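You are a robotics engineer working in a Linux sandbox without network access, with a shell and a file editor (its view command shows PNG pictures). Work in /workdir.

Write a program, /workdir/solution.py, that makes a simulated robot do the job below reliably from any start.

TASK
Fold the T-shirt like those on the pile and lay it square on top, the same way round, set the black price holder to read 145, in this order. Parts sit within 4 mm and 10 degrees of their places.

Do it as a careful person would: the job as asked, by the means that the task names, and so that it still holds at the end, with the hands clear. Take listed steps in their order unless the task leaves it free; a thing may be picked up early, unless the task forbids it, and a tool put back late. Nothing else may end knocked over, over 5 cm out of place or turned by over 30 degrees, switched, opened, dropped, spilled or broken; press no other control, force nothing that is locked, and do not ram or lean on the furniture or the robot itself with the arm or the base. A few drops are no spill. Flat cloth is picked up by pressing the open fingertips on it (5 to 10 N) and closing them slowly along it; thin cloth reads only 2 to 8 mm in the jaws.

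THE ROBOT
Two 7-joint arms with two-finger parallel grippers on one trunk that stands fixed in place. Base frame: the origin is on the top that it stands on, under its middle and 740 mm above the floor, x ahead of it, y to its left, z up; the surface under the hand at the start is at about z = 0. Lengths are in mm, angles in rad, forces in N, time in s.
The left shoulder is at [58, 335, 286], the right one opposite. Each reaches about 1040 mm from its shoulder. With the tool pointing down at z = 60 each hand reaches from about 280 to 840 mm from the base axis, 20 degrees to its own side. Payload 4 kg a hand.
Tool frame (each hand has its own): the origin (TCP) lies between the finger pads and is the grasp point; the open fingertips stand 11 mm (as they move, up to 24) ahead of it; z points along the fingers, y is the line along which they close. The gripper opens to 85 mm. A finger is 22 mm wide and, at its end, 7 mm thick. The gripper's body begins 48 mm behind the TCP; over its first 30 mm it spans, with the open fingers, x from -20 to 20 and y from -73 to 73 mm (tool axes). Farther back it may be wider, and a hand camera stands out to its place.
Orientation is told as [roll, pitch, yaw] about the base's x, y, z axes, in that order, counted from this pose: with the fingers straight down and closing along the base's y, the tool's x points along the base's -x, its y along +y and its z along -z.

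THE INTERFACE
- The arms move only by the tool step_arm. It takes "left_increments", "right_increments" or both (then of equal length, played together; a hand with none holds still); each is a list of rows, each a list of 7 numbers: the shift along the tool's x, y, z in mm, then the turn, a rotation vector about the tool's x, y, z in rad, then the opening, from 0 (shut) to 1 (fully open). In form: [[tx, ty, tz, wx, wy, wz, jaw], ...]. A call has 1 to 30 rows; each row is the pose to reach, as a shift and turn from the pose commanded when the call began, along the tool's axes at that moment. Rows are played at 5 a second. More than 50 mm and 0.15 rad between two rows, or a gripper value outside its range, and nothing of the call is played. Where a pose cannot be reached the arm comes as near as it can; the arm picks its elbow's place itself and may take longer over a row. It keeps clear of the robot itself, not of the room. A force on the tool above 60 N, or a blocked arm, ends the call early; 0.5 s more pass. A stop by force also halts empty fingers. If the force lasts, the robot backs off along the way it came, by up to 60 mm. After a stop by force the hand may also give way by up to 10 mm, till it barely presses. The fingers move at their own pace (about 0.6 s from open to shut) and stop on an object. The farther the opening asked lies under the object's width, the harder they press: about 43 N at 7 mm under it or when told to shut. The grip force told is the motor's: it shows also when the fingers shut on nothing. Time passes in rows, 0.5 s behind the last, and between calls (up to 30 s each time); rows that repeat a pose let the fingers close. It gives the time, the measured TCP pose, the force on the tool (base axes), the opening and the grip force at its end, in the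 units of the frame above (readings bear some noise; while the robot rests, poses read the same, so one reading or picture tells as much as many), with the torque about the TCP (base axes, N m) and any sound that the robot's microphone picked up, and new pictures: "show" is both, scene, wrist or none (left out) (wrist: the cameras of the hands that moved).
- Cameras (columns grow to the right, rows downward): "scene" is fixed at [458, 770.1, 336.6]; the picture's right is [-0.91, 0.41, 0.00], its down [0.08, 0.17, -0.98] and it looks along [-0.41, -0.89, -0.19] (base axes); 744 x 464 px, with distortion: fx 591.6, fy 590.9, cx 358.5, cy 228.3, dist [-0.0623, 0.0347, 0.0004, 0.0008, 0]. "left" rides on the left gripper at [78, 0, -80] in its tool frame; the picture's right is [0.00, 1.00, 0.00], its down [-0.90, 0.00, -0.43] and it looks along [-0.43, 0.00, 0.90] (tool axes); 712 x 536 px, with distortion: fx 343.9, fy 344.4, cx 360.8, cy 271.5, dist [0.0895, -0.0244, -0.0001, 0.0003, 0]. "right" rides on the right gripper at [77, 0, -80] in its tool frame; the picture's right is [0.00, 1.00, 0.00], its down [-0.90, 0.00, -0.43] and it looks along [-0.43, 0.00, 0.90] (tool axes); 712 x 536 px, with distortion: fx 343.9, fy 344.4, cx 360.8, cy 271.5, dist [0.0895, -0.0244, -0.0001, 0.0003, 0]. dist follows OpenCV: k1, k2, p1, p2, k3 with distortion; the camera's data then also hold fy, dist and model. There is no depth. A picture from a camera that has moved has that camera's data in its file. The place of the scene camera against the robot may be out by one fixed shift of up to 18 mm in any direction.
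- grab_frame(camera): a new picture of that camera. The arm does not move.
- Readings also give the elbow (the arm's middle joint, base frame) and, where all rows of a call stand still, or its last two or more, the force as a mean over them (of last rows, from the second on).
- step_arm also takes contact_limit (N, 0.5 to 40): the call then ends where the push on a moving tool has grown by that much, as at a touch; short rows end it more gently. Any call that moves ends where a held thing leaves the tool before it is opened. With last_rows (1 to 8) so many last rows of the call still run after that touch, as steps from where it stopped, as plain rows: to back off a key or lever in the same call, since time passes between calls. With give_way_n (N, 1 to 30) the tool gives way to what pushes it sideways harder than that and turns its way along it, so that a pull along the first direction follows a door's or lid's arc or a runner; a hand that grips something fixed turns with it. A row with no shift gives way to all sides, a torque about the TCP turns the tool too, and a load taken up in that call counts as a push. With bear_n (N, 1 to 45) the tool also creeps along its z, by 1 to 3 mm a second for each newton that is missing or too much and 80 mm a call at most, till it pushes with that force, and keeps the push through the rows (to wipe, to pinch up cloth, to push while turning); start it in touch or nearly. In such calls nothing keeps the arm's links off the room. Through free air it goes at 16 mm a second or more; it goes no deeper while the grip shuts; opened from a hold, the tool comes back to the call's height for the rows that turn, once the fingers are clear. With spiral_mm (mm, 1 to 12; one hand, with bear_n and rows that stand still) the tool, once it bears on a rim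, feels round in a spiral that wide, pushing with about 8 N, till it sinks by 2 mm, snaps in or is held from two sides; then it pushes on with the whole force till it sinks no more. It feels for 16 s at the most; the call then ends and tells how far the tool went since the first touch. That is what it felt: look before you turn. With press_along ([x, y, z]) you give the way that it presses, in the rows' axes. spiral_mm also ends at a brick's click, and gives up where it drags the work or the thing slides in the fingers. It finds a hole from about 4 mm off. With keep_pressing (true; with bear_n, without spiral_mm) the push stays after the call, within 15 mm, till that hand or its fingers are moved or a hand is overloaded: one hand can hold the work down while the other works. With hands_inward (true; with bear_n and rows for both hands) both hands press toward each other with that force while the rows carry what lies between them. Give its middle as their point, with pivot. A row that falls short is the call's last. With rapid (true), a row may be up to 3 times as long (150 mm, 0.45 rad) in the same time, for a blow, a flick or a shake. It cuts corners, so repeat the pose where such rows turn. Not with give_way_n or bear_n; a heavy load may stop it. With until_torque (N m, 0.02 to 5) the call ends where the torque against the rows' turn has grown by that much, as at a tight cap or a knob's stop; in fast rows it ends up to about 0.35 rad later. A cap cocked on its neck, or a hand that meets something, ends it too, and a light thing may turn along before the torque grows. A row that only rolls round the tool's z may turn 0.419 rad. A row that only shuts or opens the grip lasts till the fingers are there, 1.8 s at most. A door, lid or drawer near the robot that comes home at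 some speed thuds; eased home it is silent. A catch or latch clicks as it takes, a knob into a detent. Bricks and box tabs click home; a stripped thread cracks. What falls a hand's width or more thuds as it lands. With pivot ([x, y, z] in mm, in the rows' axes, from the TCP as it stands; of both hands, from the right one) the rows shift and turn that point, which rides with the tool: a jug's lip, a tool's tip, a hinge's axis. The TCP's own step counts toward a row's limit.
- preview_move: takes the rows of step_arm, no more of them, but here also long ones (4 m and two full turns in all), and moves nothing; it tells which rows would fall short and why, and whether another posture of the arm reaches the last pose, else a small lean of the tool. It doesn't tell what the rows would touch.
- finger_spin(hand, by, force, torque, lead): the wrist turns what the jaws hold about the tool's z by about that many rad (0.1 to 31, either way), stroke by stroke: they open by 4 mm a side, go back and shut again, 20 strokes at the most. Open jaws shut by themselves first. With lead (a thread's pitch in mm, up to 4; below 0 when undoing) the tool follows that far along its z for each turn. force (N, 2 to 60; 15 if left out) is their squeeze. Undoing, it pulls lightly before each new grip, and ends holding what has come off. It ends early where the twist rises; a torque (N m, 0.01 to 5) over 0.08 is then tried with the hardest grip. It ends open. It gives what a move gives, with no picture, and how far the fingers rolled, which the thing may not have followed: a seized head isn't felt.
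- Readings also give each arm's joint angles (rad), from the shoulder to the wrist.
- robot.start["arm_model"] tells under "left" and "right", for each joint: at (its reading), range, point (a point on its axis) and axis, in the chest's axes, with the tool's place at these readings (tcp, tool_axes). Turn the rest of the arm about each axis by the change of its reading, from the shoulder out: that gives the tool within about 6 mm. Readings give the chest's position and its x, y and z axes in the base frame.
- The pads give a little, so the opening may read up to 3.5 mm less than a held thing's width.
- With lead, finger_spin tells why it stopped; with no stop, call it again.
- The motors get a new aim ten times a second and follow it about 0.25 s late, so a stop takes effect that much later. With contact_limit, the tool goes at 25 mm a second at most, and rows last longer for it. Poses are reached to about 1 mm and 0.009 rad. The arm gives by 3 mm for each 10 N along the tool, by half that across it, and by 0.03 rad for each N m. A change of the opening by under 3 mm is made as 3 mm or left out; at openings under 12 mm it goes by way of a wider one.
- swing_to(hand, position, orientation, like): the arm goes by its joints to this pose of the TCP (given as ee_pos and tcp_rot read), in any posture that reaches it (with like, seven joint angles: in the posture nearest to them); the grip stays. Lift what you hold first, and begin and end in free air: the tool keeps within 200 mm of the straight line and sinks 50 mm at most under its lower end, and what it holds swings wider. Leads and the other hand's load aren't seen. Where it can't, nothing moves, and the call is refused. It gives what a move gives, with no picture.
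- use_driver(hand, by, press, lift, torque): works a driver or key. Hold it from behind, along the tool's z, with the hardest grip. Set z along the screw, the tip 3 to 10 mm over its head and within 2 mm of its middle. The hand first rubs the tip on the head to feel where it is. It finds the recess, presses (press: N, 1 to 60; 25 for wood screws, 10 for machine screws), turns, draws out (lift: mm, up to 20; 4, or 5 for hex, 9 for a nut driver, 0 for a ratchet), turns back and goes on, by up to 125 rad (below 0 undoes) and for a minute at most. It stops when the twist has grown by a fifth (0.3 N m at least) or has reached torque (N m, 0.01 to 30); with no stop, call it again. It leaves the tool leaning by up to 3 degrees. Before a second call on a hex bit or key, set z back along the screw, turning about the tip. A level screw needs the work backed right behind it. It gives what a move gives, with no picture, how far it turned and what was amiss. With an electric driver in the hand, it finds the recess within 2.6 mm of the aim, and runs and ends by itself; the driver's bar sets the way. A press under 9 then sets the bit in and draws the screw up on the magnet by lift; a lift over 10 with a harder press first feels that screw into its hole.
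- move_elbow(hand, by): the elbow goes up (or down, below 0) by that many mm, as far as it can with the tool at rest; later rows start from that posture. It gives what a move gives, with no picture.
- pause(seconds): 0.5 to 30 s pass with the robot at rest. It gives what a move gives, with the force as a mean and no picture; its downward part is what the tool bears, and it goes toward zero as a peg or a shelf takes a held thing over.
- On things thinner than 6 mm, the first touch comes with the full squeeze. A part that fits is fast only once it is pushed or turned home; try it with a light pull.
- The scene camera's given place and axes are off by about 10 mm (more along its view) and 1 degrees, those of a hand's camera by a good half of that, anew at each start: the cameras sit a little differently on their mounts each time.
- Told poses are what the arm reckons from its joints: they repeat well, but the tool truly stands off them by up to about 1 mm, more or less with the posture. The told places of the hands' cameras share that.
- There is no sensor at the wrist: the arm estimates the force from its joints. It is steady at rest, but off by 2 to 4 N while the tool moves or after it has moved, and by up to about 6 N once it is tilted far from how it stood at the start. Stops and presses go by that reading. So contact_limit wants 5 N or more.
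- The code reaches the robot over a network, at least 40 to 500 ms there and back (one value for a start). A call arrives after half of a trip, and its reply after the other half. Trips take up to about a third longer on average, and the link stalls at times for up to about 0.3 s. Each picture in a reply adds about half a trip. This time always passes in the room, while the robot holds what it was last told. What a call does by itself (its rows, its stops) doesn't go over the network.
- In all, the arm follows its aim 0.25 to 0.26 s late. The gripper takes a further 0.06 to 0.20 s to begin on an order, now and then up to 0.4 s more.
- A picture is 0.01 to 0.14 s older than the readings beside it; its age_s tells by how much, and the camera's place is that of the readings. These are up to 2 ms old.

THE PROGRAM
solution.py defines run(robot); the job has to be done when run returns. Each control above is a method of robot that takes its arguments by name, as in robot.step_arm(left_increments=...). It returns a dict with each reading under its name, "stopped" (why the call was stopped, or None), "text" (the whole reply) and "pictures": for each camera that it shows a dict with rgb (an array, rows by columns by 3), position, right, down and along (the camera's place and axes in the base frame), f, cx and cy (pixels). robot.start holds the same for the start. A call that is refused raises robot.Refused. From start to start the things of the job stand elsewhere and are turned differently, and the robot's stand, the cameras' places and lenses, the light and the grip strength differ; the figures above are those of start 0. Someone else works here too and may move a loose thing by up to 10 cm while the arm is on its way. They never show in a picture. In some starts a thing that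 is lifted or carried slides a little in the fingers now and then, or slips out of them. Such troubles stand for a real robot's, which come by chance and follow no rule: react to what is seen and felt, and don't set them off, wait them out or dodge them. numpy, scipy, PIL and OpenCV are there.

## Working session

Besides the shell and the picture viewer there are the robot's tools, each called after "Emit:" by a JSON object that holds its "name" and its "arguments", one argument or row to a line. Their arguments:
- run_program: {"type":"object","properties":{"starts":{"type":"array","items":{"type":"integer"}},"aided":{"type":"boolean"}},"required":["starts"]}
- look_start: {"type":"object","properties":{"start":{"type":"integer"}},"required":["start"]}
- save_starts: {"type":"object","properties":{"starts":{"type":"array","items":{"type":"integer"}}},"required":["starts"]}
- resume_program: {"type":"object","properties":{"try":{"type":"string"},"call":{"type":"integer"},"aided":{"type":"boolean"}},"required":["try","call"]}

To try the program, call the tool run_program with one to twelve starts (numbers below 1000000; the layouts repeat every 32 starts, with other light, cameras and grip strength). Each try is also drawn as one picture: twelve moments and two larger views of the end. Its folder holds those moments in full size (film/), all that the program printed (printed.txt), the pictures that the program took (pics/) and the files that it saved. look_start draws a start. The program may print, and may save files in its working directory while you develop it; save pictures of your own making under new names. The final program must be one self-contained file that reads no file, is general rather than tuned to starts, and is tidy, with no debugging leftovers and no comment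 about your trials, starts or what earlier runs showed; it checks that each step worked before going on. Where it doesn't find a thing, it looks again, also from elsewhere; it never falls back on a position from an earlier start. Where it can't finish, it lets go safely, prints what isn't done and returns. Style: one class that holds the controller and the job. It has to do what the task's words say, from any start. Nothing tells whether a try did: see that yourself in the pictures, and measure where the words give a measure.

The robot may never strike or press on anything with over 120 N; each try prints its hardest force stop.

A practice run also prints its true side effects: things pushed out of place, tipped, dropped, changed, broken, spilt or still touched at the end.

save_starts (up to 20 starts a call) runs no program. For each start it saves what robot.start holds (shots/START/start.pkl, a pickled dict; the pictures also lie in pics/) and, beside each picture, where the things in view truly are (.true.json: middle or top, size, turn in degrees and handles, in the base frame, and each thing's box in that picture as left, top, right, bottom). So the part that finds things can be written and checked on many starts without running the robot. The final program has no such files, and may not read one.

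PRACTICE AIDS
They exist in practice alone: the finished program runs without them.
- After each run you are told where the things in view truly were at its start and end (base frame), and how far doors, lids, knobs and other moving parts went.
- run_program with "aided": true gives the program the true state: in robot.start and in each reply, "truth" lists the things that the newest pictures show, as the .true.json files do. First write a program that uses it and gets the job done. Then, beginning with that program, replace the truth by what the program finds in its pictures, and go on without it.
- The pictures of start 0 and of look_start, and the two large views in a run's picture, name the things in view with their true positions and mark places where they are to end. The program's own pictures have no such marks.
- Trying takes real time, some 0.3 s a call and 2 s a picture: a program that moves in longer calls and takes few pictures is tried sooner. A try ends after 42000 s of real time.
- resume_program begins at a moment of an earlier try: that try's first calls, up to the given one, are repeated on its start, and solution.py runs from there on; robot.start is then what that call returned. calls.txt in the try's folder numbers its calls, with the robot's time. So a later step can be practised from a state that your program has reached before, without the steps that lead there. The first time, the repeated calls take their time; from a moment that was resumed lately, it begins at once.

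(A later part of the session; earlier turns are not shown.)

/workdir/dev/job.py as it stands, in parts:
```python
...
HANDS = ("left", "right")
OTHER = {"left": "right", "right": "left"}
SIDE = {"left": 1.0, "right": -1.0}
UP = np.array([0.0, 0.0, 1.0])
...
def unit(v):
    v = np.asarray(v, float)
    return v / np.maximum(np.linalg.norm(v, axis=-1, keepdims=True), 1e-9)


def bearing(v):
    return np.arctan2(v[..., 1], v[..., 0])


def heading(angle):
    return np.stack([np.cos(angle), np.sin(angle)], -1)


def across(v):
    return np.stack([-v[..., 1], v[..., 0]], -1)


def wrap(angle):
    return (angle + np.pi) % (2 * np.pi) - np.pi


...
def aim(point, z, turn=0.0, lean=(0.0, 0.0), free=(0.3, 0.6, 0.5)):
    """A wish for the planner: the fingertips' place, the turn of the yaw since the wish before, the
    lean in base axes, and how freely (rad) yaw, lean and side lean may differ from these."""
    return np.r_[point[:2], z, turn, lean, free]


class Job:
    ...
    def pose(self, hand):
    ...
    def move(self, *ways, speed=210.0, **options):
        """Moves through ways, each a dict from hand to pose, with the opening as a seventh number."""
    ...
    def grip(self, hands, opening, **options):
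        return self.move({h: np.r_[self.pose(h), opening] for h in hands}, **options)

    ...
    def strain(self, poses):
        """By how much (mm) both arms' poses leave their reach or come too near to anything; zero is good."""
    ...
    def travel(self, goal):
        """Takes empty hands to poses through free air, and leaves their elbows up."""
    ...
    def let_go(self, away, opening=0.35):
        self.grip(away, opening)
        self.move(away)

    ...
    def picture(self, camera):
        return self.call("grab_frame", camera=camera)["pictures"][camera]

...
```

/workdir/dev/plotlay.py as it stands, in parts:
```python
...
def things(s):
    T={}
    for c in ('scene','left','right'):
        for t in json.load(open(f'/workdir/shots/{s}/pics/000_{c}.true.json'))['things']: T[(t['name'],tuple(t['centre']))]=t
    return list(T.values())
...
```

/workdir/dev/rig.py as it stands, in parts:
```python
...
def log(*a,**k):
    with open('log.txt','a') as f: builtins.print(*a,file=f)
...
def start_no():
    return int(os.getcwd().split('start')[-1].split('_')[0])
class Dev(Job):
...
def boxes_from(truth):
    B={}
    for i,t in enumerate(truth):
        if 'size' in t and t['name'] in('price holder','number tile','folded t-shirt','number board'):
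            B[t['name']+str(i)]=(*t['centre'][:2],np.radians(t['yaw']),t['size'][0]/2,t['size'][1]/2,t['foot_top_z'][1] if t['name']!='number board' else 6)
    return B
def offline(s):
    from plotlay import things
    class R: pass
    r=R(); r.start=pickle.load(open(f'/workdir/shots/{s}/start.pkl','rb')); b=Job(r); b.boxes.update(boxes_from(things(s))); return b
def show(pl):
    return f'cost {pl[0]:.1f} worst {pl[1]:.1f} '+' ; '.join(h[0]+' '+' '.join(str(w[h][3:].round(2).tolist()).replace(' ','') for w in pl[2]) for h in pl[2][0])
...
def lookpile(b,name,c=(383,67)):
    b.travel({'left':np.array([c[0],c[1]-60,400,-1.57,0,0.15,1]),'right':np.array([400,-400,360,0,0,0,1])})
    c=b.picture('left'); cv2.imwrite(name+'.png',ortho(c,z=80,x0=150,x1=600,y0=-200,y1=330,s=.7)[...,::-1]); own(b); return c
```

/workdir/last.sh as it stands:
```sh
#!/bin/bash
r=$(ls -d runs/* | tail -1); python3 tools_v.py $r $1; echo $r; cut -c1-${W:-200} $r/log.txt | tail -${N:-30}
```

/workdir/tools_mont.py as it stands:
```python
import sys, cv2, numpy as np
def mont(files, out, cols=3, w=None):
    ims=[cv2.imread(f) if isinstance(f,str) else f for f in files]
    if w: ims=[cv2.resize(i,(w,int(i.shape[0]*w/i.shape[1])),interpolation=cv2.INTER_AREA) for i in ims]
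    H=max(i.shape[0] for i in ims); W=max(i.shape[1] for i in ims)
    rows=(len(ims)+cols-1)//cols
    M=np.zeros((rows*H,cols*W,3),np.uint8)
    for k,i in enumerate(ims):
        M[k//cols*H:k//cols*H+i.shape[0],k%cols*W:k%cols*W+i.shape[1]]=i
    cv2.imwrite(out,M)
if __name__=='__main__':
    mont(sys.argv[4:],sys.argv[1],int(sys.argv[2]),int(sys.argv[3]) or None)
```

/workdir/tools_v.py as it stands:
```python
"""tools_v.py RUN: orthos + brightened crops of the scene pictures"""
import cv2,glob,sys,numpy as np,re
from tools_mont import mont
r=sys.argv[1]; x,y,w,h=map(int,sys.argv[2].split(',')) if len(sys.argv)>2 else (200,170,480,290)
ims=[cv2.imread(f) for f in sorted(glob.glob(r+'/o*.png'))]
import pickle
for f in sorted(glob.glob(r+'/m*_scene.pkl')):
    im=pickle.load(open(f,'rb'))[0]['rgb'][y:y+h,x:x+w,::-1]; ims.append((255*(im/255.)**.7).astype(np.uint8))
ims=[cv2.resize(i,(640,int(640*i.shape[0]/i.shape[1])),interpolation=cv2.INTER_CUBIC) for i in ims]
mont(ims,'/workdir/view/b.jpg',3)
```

View /workdir/view/b.jpg

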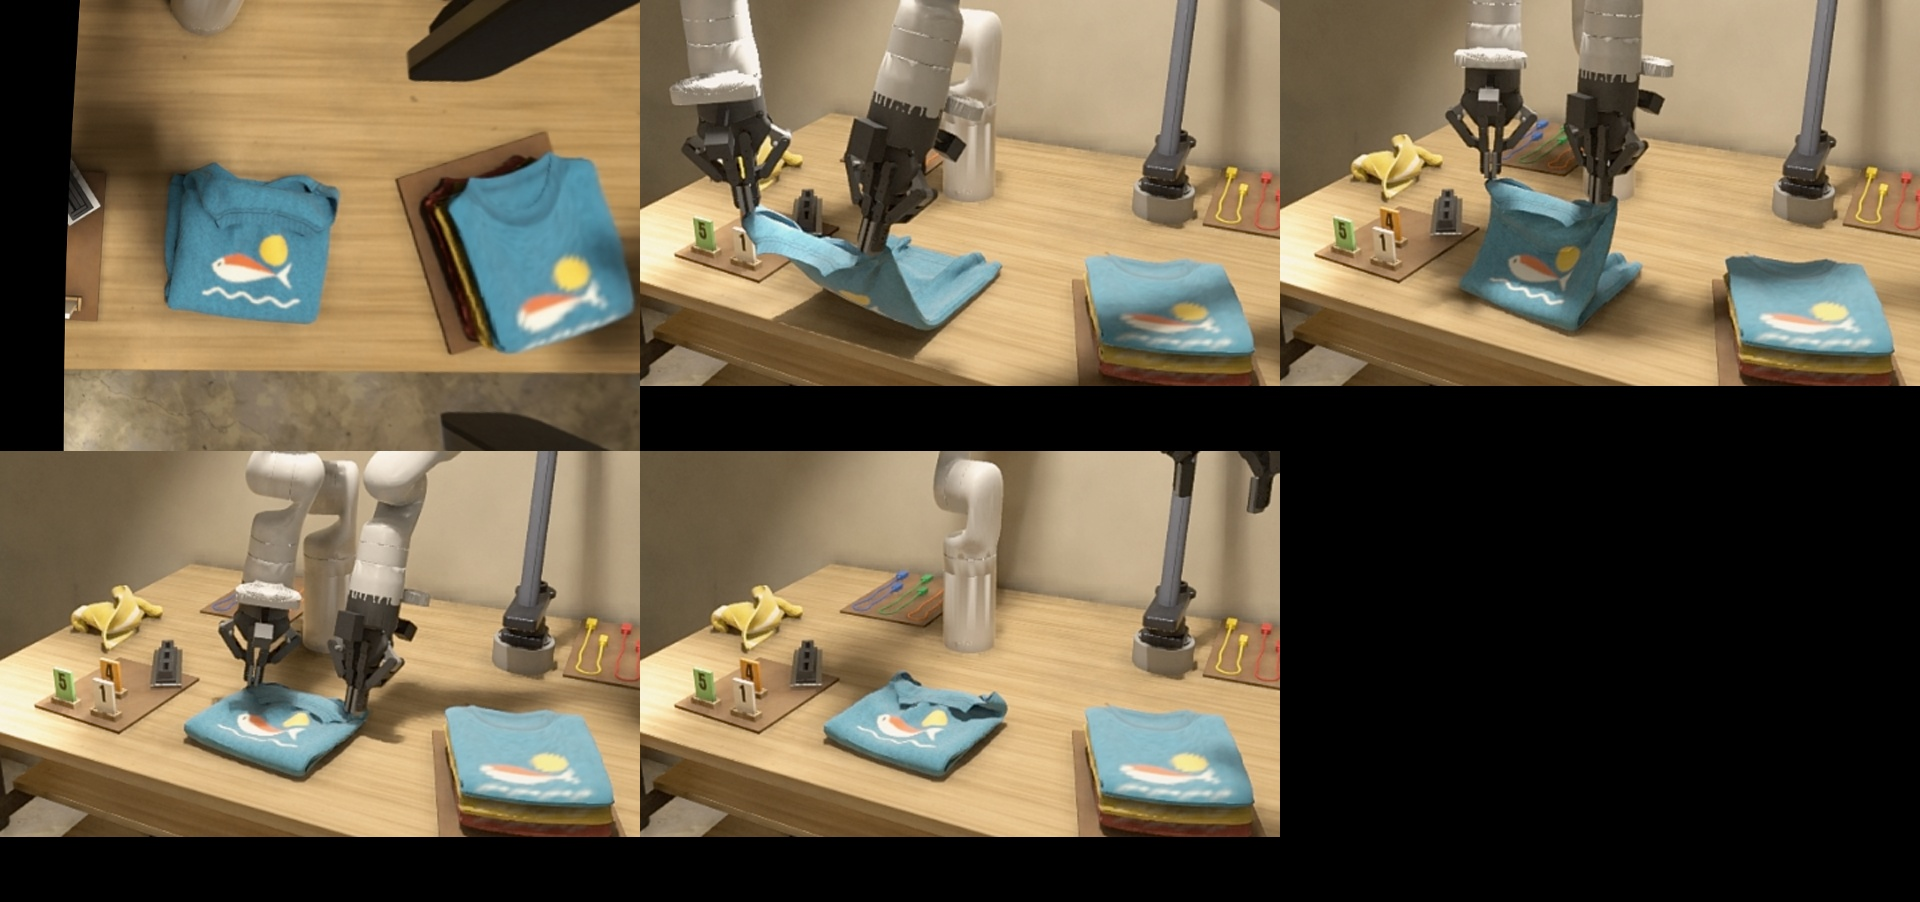

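```bash
cd /workdir
cat > dev/exp.py <<'EOF'
from rig import *
def plan(b,tilt=.7,back=70,diag=.5):
    u=unit([.994,-.125]); v=across(u)
    corner={'right':np.array([470,-385.]),'left':np.array([494,-184.])}
    e=heading(np.radians(18)); n=across(e); c0=np.array([383,67.])-e*114.5; turn=bearing(e)-bearing(u)
    W={}; Y={}
    for h in HANDS:
        s=SIDE[h]; d=-s*v*np.cos(diag)-u*np.sin(diag); g=corner[h]-u*back-s*v*24
        Q=lambda a:c0+e*a+n*s*79
        fin=-s*n*np.cos(diag)-e*np.sin(diag); stiff=(.02,.03,.03); f=(.1,.2,.2)
        W[h]=[aim(g-d*62,80,lean=d*tilt,free=(.2,.1,.1)),aim(g-d*62,20,lean=d*tilt,free=stiff),aim(g,20,lean=d*tilt,free=stiff),
              aim(g-u*15+s*v*2,110,lean=d*tilt,free=f),aim(g-u*60+s*v*2,225,lean=d*tilt,free=f),aim((g+Q(0))/2,245,turn=turn/2,lean=(d+fin)/2*tilt,free=f),aim(Q(20),235,turn=turn/2,lean=fin*tilt,free=f),
              aim(Q(100),170,lean=fin*tilt,free=f),aim(Q(229-back),90,lean=fin*tilt,free=(.1,.1,.1)),aim(Q(229-back)-fin*60,96,lean=fin*tilt,free=(.02,.1,.1))]
        Y[h]=bearing(d)-s*np.pi/2
    return b.plan(W,Y)
def run(robot):
    b=Dev(robot); b.boxes.update(offline(9).boxes)
    pl=plan(b); log(show(pl)); w=pl[2]
    b.travel({h:np.r_[p,.55] for h,p in w[0].items()})
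    b.move({h:p+[0,0,10,0,0,0] for h,p in w[1].items()})
    z={}
    for h in HANDS:
        b.move({h:w[1][h]-[0,0,8,0,0,0]},contact_limit=5); z[h]=b.pose(h)[2]+.5
    b.move({h:np.r_[p[:2],z[h],p[3:]] for h,p in w[2].items()},speed=60)
    b.grip(HANDS,0.); 
    b.move(*w[3:5],speed=150); b.picture('scene'); b.move(*w[5:7],speed=180); b.picture('scene'); b.move(w[7],speed=120); b.picture('scene'); b.move(w[8],speed=120); b.picture('scene'); b.let_go(w[-1],.4)
    b.move({h:b.pose(h)+[0,0,100,0,0,0] for h in HANDS})
    lookpile(b,'o2'); b.picture('scene')
if __name__=='__main__': print(show(plan(offline(9))))
EOF
cd dev && python3 exp.py; tail -2 ../runs/026_start9/calls.txt
```

```text
cost 11.0 worst 3.3 l [-0.63,-0.0,-0.7] [-0.63,-0.0,-0.7] [-0.63,-0.0,-0.7] [-0.63,-0.0,-0.7] [-0.63,-0.0,-0.7] [-0.41,0.0,-0.68] [-0.19,-0.0,-0.7] [-0.19,-0.0,-0.7] [-0.19,-0.0,-0.7] [-0.19,-0.0,-0.7] ; r [-0.23,-0.4,0.58] [-0.23,-0.38,0.58] [-0.23,-0.4,0.57] [-0.23,-0.4,0.57] [-0.23,-0.4,0.57] [-0.01,-0.39,0.56] [0.2,-0.4,0.57] [0.2,-0.4,0.57] [0.2,-0.4,0.57] [0.2,-0.4,0.57]
82 178.9 s grab_frame
83 179.1 s grab_frame
```

Emit:
{"name": "resume_program", "arguments": {
  "try": "026_start9",
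  "call": 83,
  "aided": true
}}

```text
start 9: the program ran to its end; ended at 211 s after 20 calls; force stops 0; side effects: none; picture: runs/027_start9/film.png
truly, at the start (base frame, mm): blue t-shirt middle [300.0, -197.0, 32.0], its own corners (two of the hem, then the upper outer ends) [[304.0, -276.0, 1.0], [295.0, -204.0, 1.0], [398.0, -148.0, 1.0], [223.0, -252.0, 1.0]], the middle of its top edge [322.0, -113.0, 5.0], 20% lying open; price holder middle [283.0, -529.0, 17.0], turned -147.0 degrees; number tile middle [463.0, -514.0, 35.0], turned 87.0 degrees; number tile middle [401.0, -551.0, 35.0], turned 87.0 degrees; number tile middle [459.0, -594.0, 35.0], turned 87.0 degrees; folded t-shirt middle [383.0, 67.0, 58.0], turned 108.0 degrees; folded t-shirt middle [387.0, 67.0, 37.0], turned 109.0 degrees; number board middle [386.0, -550.0, 8.0], turned 87.0 degrees; folded t-shirt middle [377.0, 68.0, 16.0], turned 107.0 degrees; shirt board middle [382.0, 68.0, 3.0], turned 108.0 degrees
truly, at the end (base frame, mm): blue t-shirt middle [387.0, 75.0, 83.0], its own corners (two of the hem, then the upper outer ends) [[365.0, -27.0, 71.0], [323.0, 110.0, 73.0], [329.0, 70.0, 81.0], [319.0, 28.0, 69.0]], the middle of its top edge [268.0, 50.0, 70.0], 32% lying open; price holder middle [283.0, -529.0, 17.0], turned -147.0 degrees; number tile middle [463.0, -514.0, 35.0], turned 87.0 degrees; number tile middle [401.0, -551.0, 35.0], turned 87.0 degrees; number tile middle [459.0, -594.0, 35.0], turned 87.0 degrees; folded t-shirt middle [383.0, 67.0, 58.0], turned 108.0 degrees; folded t-shirt middle [387.0, 67.0, 37.0], turned 109.0 degrees; number board middle [386.0, -550.0, 8.0], turned 87.0 degrees; folded t-shirt middle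 [377.0, 68.0, 16.0], turned 107.0 degrees; shirt board middle [382.0, 68.0, 3.0], turned 108.0 degrees
```

```bash
cd /workdir && W=150 ./last.sh
```

```text
runs/027_start9
cost 11.0 worst 3.3 l [-0.63,-0.0,-0.7] [-0.63,-0.0,-0.7] [-0.63,-0.0,-0.7] [-0.63,-0.0,-0.7] [-0.63,-0.0,-0.7] [-0.41,0.0,-0.68] [-0.19,-0.0,-0.7] [-
[1] step t=185.9 T=6 l[458,-148,78][-0.62,-0.01,-0.7]F[0,-2,1]g45.9 r[425,-409,79][-0.23,-0.4,0.57]F[1,2,1]g47.1  
[2] step t=186.9 T=7 l[458,-148,31][-0.62,0.0,-0.7]F[-2,-1,3]g45.9 r[427,-410,30][-0.23,-0.38,0.59]F[1,0,2]g47.1  
[3] step t=188.6 T=8 l[458,-149,16][-0.63,0.0,-0.7]F[-1,-1,4]g45.9 stopped in row 1 (left hand): the force on the tool changed by as much as was asked
[4] step t=190.1 T=10 r[427,-411,17][-0.23,-0.38,0.58]F[2,2,1]g47.1 stopped in row 1 (right hand): the force on the tool changed by as much as was ask
[5] step t=191.9 T=19 l[421,-199,16][-0.63,-0.0,-0.7]F[-1,-1,1]g45.9 r[403,-352,18][-0.24,-0.4,0.57]F[3,0,0]g47.1  
[6] step t=194.1 T=44 l[422,-199,16][-0.63,-0.0,-0.7]F[-1,-2,2]g5.6 r[403,-352,18][-0.24,-0.4,0.57]F[3,0,0]g3.7  
[7] step t=196.5 T=72 l[362,-190,225][-0.62,-0.0,-0.7]F[0,-1,2]g5.6 r[344,-347,225][-0.23,-0.4,0.57]F[3,-1,1]g3.7  
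[8] grab t=None T=74  scene
[9] step t=199.3 T=104 l[269,113,234][-0.19,-0.01,-0.7]F[1,-2,0]g5.6 r[318,-37,235][0.2,-0.4,0.57]F[2,-2,-1]g3.7  
[10] grab t=None T=106  scene
[11] step t=201.2 T=125 l[346,139,170][-0.18,-0.0,-0.7]F[0,-2,1]g5.6 r[394,-12,170][0.2,-0.4,0.57]F[0,0,1]g3.7  
[12] grab t=None T=126  scene
[13] step t=202.9 T=149 l[402,156,90][-0.19,0.0,-0.7]F[0,-2,1]g5.6 r[449,6,90][0.21,-0.4,0.58]F[1,-1,0]g3.7  
[14] grab t=None T=151  scene
[15] step t=204.0 T=162 l[402,156,90][-0.18,0.0,-0.7]F[0,-2,1]g34.4 r[450,6,90][0.21,-0.4,0.58]F[1,-1,0]g34.4  
[16] step t=205.1 T=172 l[412,215,96][-0.18,0.0,-0.7]F[0,-2,1]g34.4 r[493,-35,96][0.21,-0.4,0.58]F[1,-1,0]g34.4  
[17] step t=206.4 T=172 l[411,215,197][-0.19,0.0,-0.7]F[2,-2,0]g34.4 r[493,-36,197][0.21,-0.4,0.58]F[2,2,-1]g34.4  
[18] step t=210.8 T=175 l[384,7,400][-1.57,0.0,0.15]F[-2,0,-2]g85.2 r[398,-400,360][-0.0,0.0,0.0]F[0,2,2]g84.9  
[19] grab t=None T=176  left
own [[365, -27, 71], [323, 110, 73], [329, 70, 81], [319, 28, 69]] neck [268.0, 50.0, 70.0] open 0.32 top 116.0 corners [[331, -51, 61], [499, 7, 83],
[20] grab t=None T=177  scene
```

View /workdir/view/b.jpg

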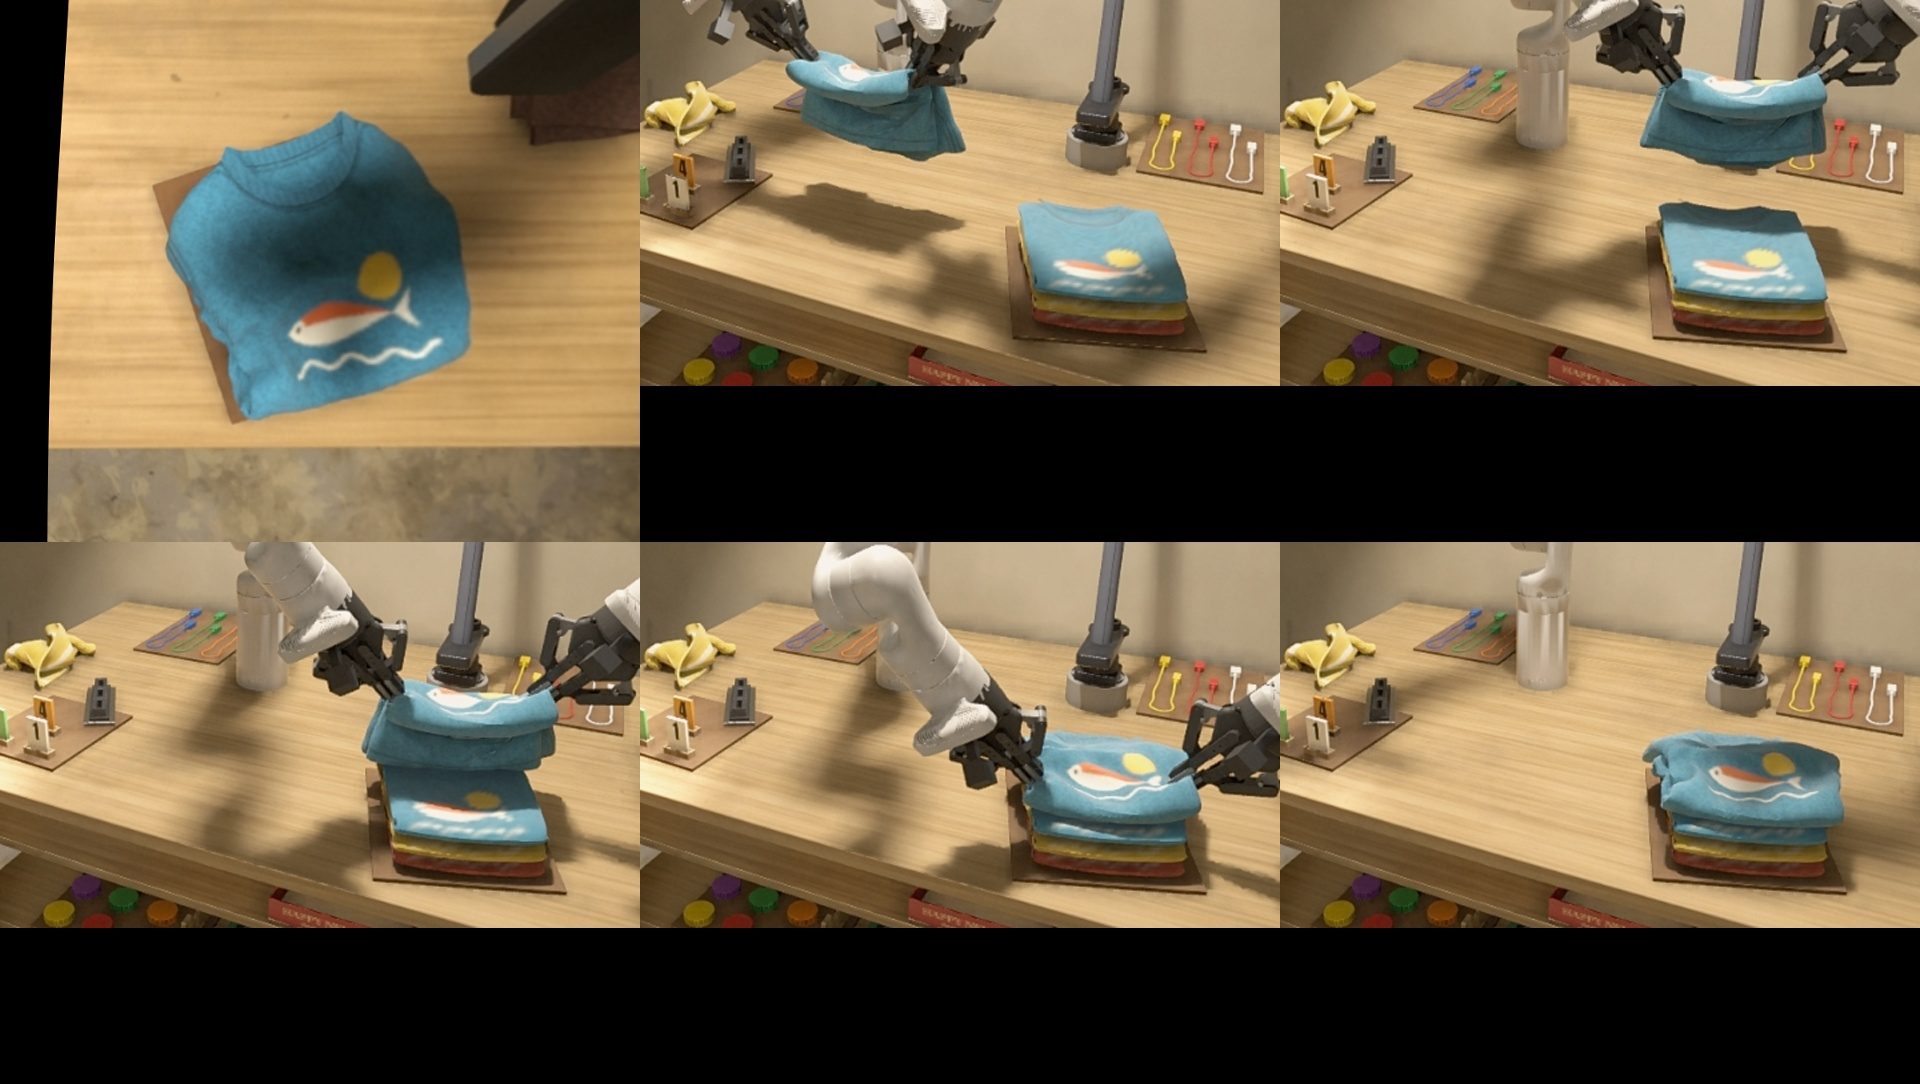

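```bash
cd /workdir && grep own runs/027_start9/log.txt; ls runs/027_start9/film; python3 -c "
import cv2,pickle,numpy as np
from tools_mont import mont
r='runs/027_start9/'
f=cv2.imread(r+'film.png'); print(f.shape)
a=pickle.load(open(r+'m020_scene.pkl','rb'))[0]['rgb'][290:440,450:650,::-1]
b=pickle.load(open(r+'m010_scene.pkl','rb'))[0]['rgb'][190:340,440:640,::-1]
c=pickle.load(open(r+'m008_scene.pkl','rb'))[0]['rgb'][170:320,280:480,::-1]
ims=[cv2.resize(i,(600,450),interpolation=cv2.INTER_CUBIC) for i in (c,b,a)]
h=f.shape[0]; g=f[int(h*.55):]; g=cv2.resize(g,(1800,int(1800*g.shape[0]/g.shape[1])))
cv2.imwrite('view/b.jpg',np.vstack([np.hstack(ims),g]))"
```

```text
own [[365, -27, 71], [323, 110, 73], [329, 70, 81], [319, 28, 69]] neck [268.0, 50.0, 70.0] open 0.32 top 116.0 corners [[331, -51, 61], [499, 7, 83], [452, 187, 80], [265, 152, 51]]
00_146s.png
01_156s.png
02_166s.png
03_179s.png
04_179s.png
05_189s.png
06_197s.png
07_199s.png
08_201s.png
09_203s.png
10_211s.png
11_211s.png
(1000, 1280, 3)
```

View /workdir/view/b.jpg

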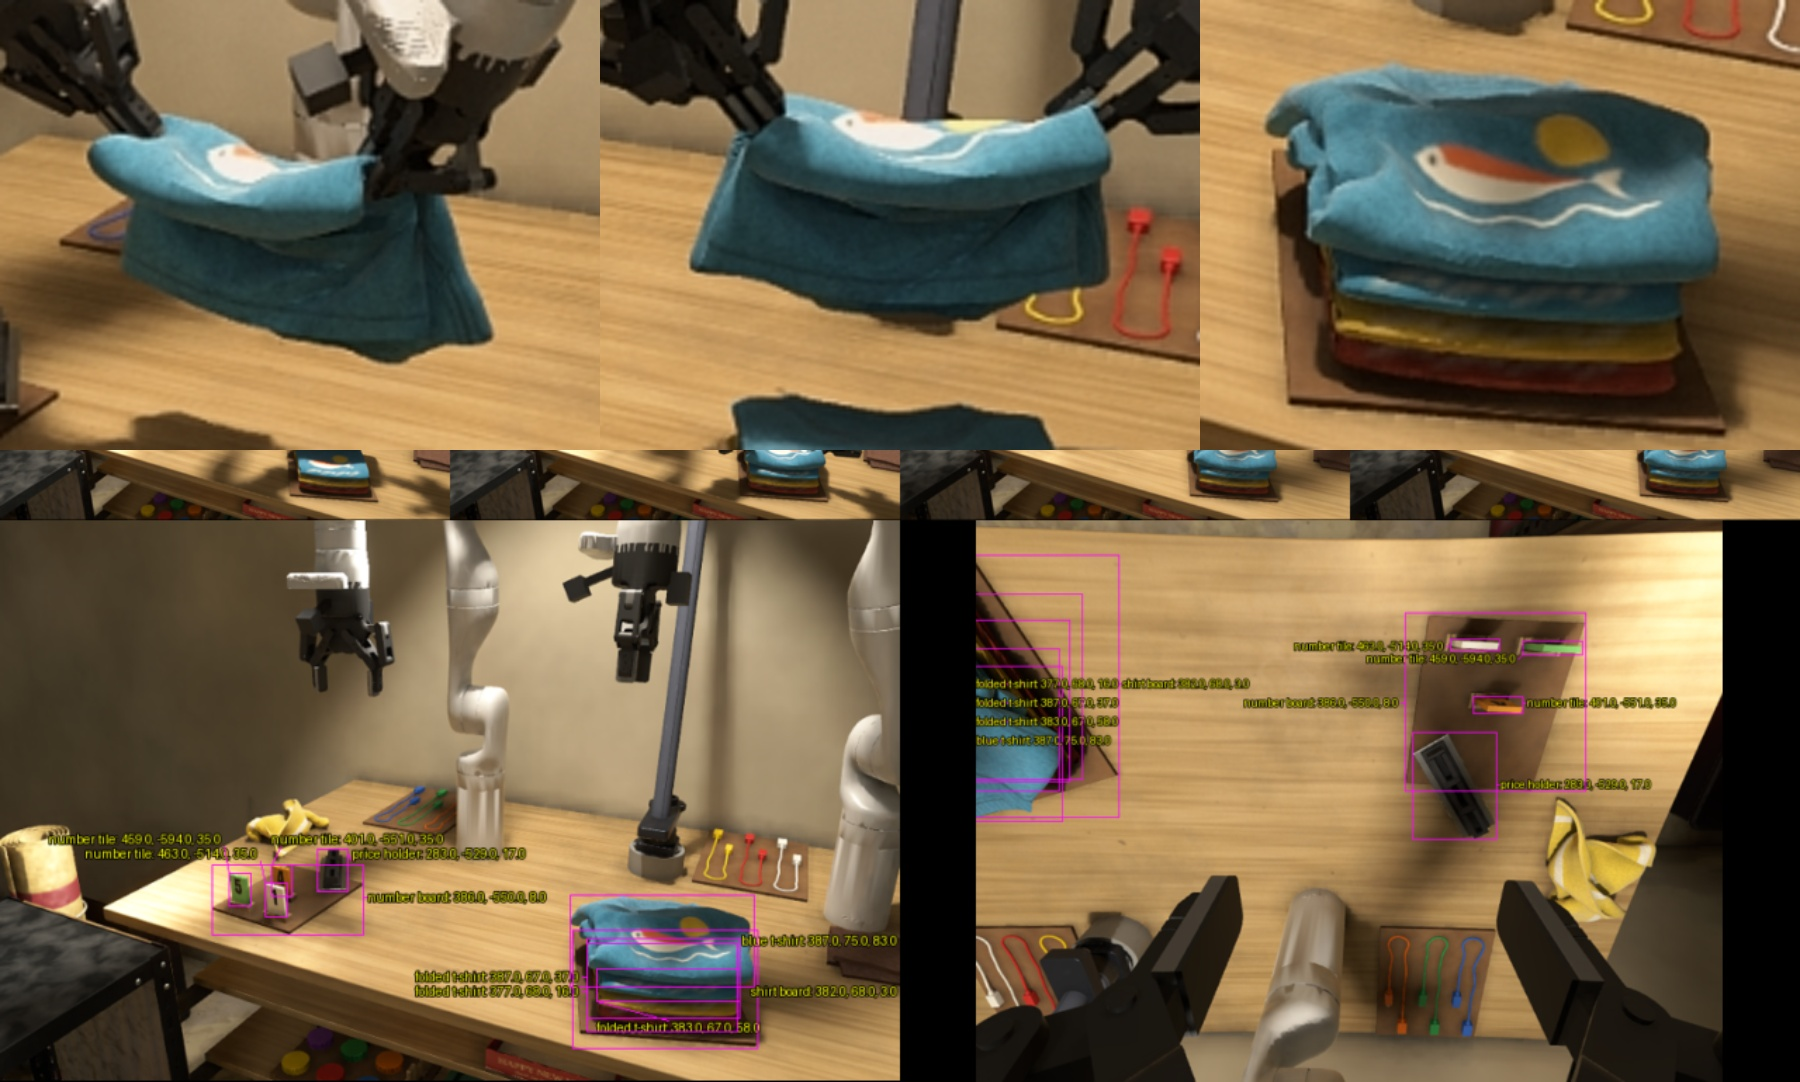

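```bash
cd /workdir
python3 - <<'EOF'
import cv2,pickle,numpy as np
print(cv2.__version__, hasattr(cv2,'SIFT_create'), hasattr(cv2,'DISOpticalFlow_create'))
for s in range(0,32,2):
    st=pickle.load(open(f'/workdir/shots/{s}/start.pkl','rb')); c=st['pictures']['scene']
    print(s,np.round(c['position']).astype(int).tolist(),np.round(c['along'],2).tolist(),c['rgb'].shape[:2],int(c['f']),'L',np.round(st['left_ee_pos']).astype(int).tolist(),'R',np.round(st['right_ee_pos']).astype(int).tolist(),np.round(st['chest position']).tolist(),st['pictures']['left']['rgb'].shape[:2],int(st['pictures']['left']['f']))
EOF
cat > dev/exp.py <<'EOF'
from rig import *
from plotlay import things
SURVEY=[{'right':[330,-330,400,-1.57,0,.15],'left':[380,200,380,-1.57,0,0]},
        {'right':[430,-480,340,0,0,0],'left':[430,100,340,0,0,0]},
        {'right':[380,-400,380,1.57,0,0],'left':[350,120,380,1.57,0,-.1]},
        {'right':[400,-420,300,.8,.35,0],'left':[400,100,300,.8,.35,0]},
        {'right':[330,-400,300,-.6,-.1,-.3],'left':[350,130,300,-.6,-.1,.3]}]
def run(robot):
    b=Dev(robot); s=start_no(); T=things(s%32)
    for way in SURVEY:
        b.travel({h:np.r_[p,1.] for h,p in way.items()})
        for h in HANDS: b.picture(h)
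    ho=[t for t in b.truth+T if t['name']=='price holder'][0]; c=np.array(ho['centre'][:2]); h='right' if c[1]<-200 else 'left'
    b.boxes.update(boxes_from(T))
    b.travel({OTHER[h]:np.r_[400,SIDE[OTHER[h]]*330,350,0,0,0,1]})
    a=np.radians(ho['yaw'])+np.pi/2
    for yaw in (a,a+np.pi,a+np.pi/2):
        ahead=bearing(np.r_[c,0]-b.shoulder[h]); yaw=ahead+wrap(yaw-ahead)
        pl=b.plan({h:[aim(c,110,free=(.1,.4,.4))]},{h:yaw}) if 0 else None
        best=None
        for lean in np.arange(-.5,.51,.1):
          for sl in np.arange(-.5,.51,.1):
            p=np.r_[c,110,yaw,lean,sl]; cost=b.strain({h:p,OTHER[h]:b.pose(OTHER[h])}).max()+10*(lean**2+sl**2)
            if best is None or cost<best[0]: best=cost,p
        log(best); b.travel({h:np.r_[best[1],1]}); b.picture(h)
    tl=np.mean([t['centre'][:2] for t in T if t['name']=='number tile'],0)
    if h=='right':
        b.travel({h:np.r_[tl,130,0,0,0,1]}); b.picture(h)
        b.travel({h:np.r_[tl+[20,0],130,0,-.5,0,1]}); b.picture(h)
EOF
```

```text
4.12.0 True True
0 [458, 770, 337] [-0.41, -0.89, -0.19] (464, 744) 591 L [476, 264, 280] R [364, -95, 358] [-0.0, 0.0, 286.0] (536, 712) 343
2 [942, 132, 326] [-0.83, -0.53, -0.14] (464, 744) 591 L [460, -21, 374] R [425, -520, 291] [0.0, 0.0, 286.0] (536, 712) 343
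4 [755, 307, 377] [-0.63, -0.74, -0.23] (464, 744) 591 L [460, -24, 374] R [380, -558, 372] [0.0, 0.0, 286.0] (536, 712) 343
6 [1043, -351, 389] [-0.97, 0.05, -0.25] (464, 744) 591 L [454, -78, 361] R [461, -507, 280] [0.0, 0.0, 286.0] (536, 712) 343
8 [1013, -456, 446] [-0.92, 0.17, -0.35] (464, 744) 591 L [457, -57, 372] R [435, -614, 306] [0.0, -0.0, 286.0] (536, 712) 343
10 [1183, 333, 568] [-0.78, -0.54, -0.32] (464, 744) 591 L [460, -5, 375] R [426, -528, 323] [0.0, -0.0, 286.0] (536, 712) 343
12 [1303, 178, 390] [-0.89, -0.43, -0.16] (464, 744) 591 L [457, -51, 374] R [395, -486, 315] [-0.0, -0.0, 286.0] (536, 712) 343
14 [769, 296, 375] [-0.64, -0.73, -0.23] (464, 744) 591 L [459, -30, 372] R [432, -572, 305] [-0.0, -0.0, 286.0] (536, 712) 343
16 [80, -1044, 362] [0.33, 0.9, -0.29] (464, 744) 560 L [536, -88, 288] R [411, -540, 339] [0.0, -0.0, 286.0] (536, 712) 343
18 [851, 226, 356] [-0.74, -0.64, -0.2] (464, 744) 591 L [459, -25, 374] R [455, -553, 277] [-0.0, 0.0, 286.0] (536, 712) 343
20 [1007, -184, 491] [-0.91, -0.18, -0.38] (464, 744) 591 L [458, -48, 374] R [406, -616, 334] [0.0, 0.0, 286.0] (536, 712) 343
22 [794, -916, 322] [-0.66, 0.72, -0.22] (464, 744) 591 L [454, -70, 370] R [357, -537, 344] [0.0, -0.0, 286.0] (536, 712) 343
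24 [979, -617, 477] [-0.82, 0.4, -0.4] (464, 744) 591 L [455, -64, 375] R [466, -591, 272] [-0.0, 0.0, 286.0] (536, 712) 343
26 [1163, -995, 444] [-0.76, 0.6, -0.25] (464, 744) 591 L [454, -72, 372] R [424, -445, 323] [-0.0, 0.0, 286.0] (536, 712) 343
28 [952, -10, 478] [-0.86, -0.36, -0.36] (464, 744) 591 L [455, -64, 375] R [457, -500, 338] [0.0, 0.0, 286.0] (536, 712) 343
30 [1018, 31, 387] [-0.88, -0.42, -0.23] (464, 744) 591 L [537, -85, 276] R [513, -542, 291] [0.0, 0.0, 286.0] (536, 712) 343
```

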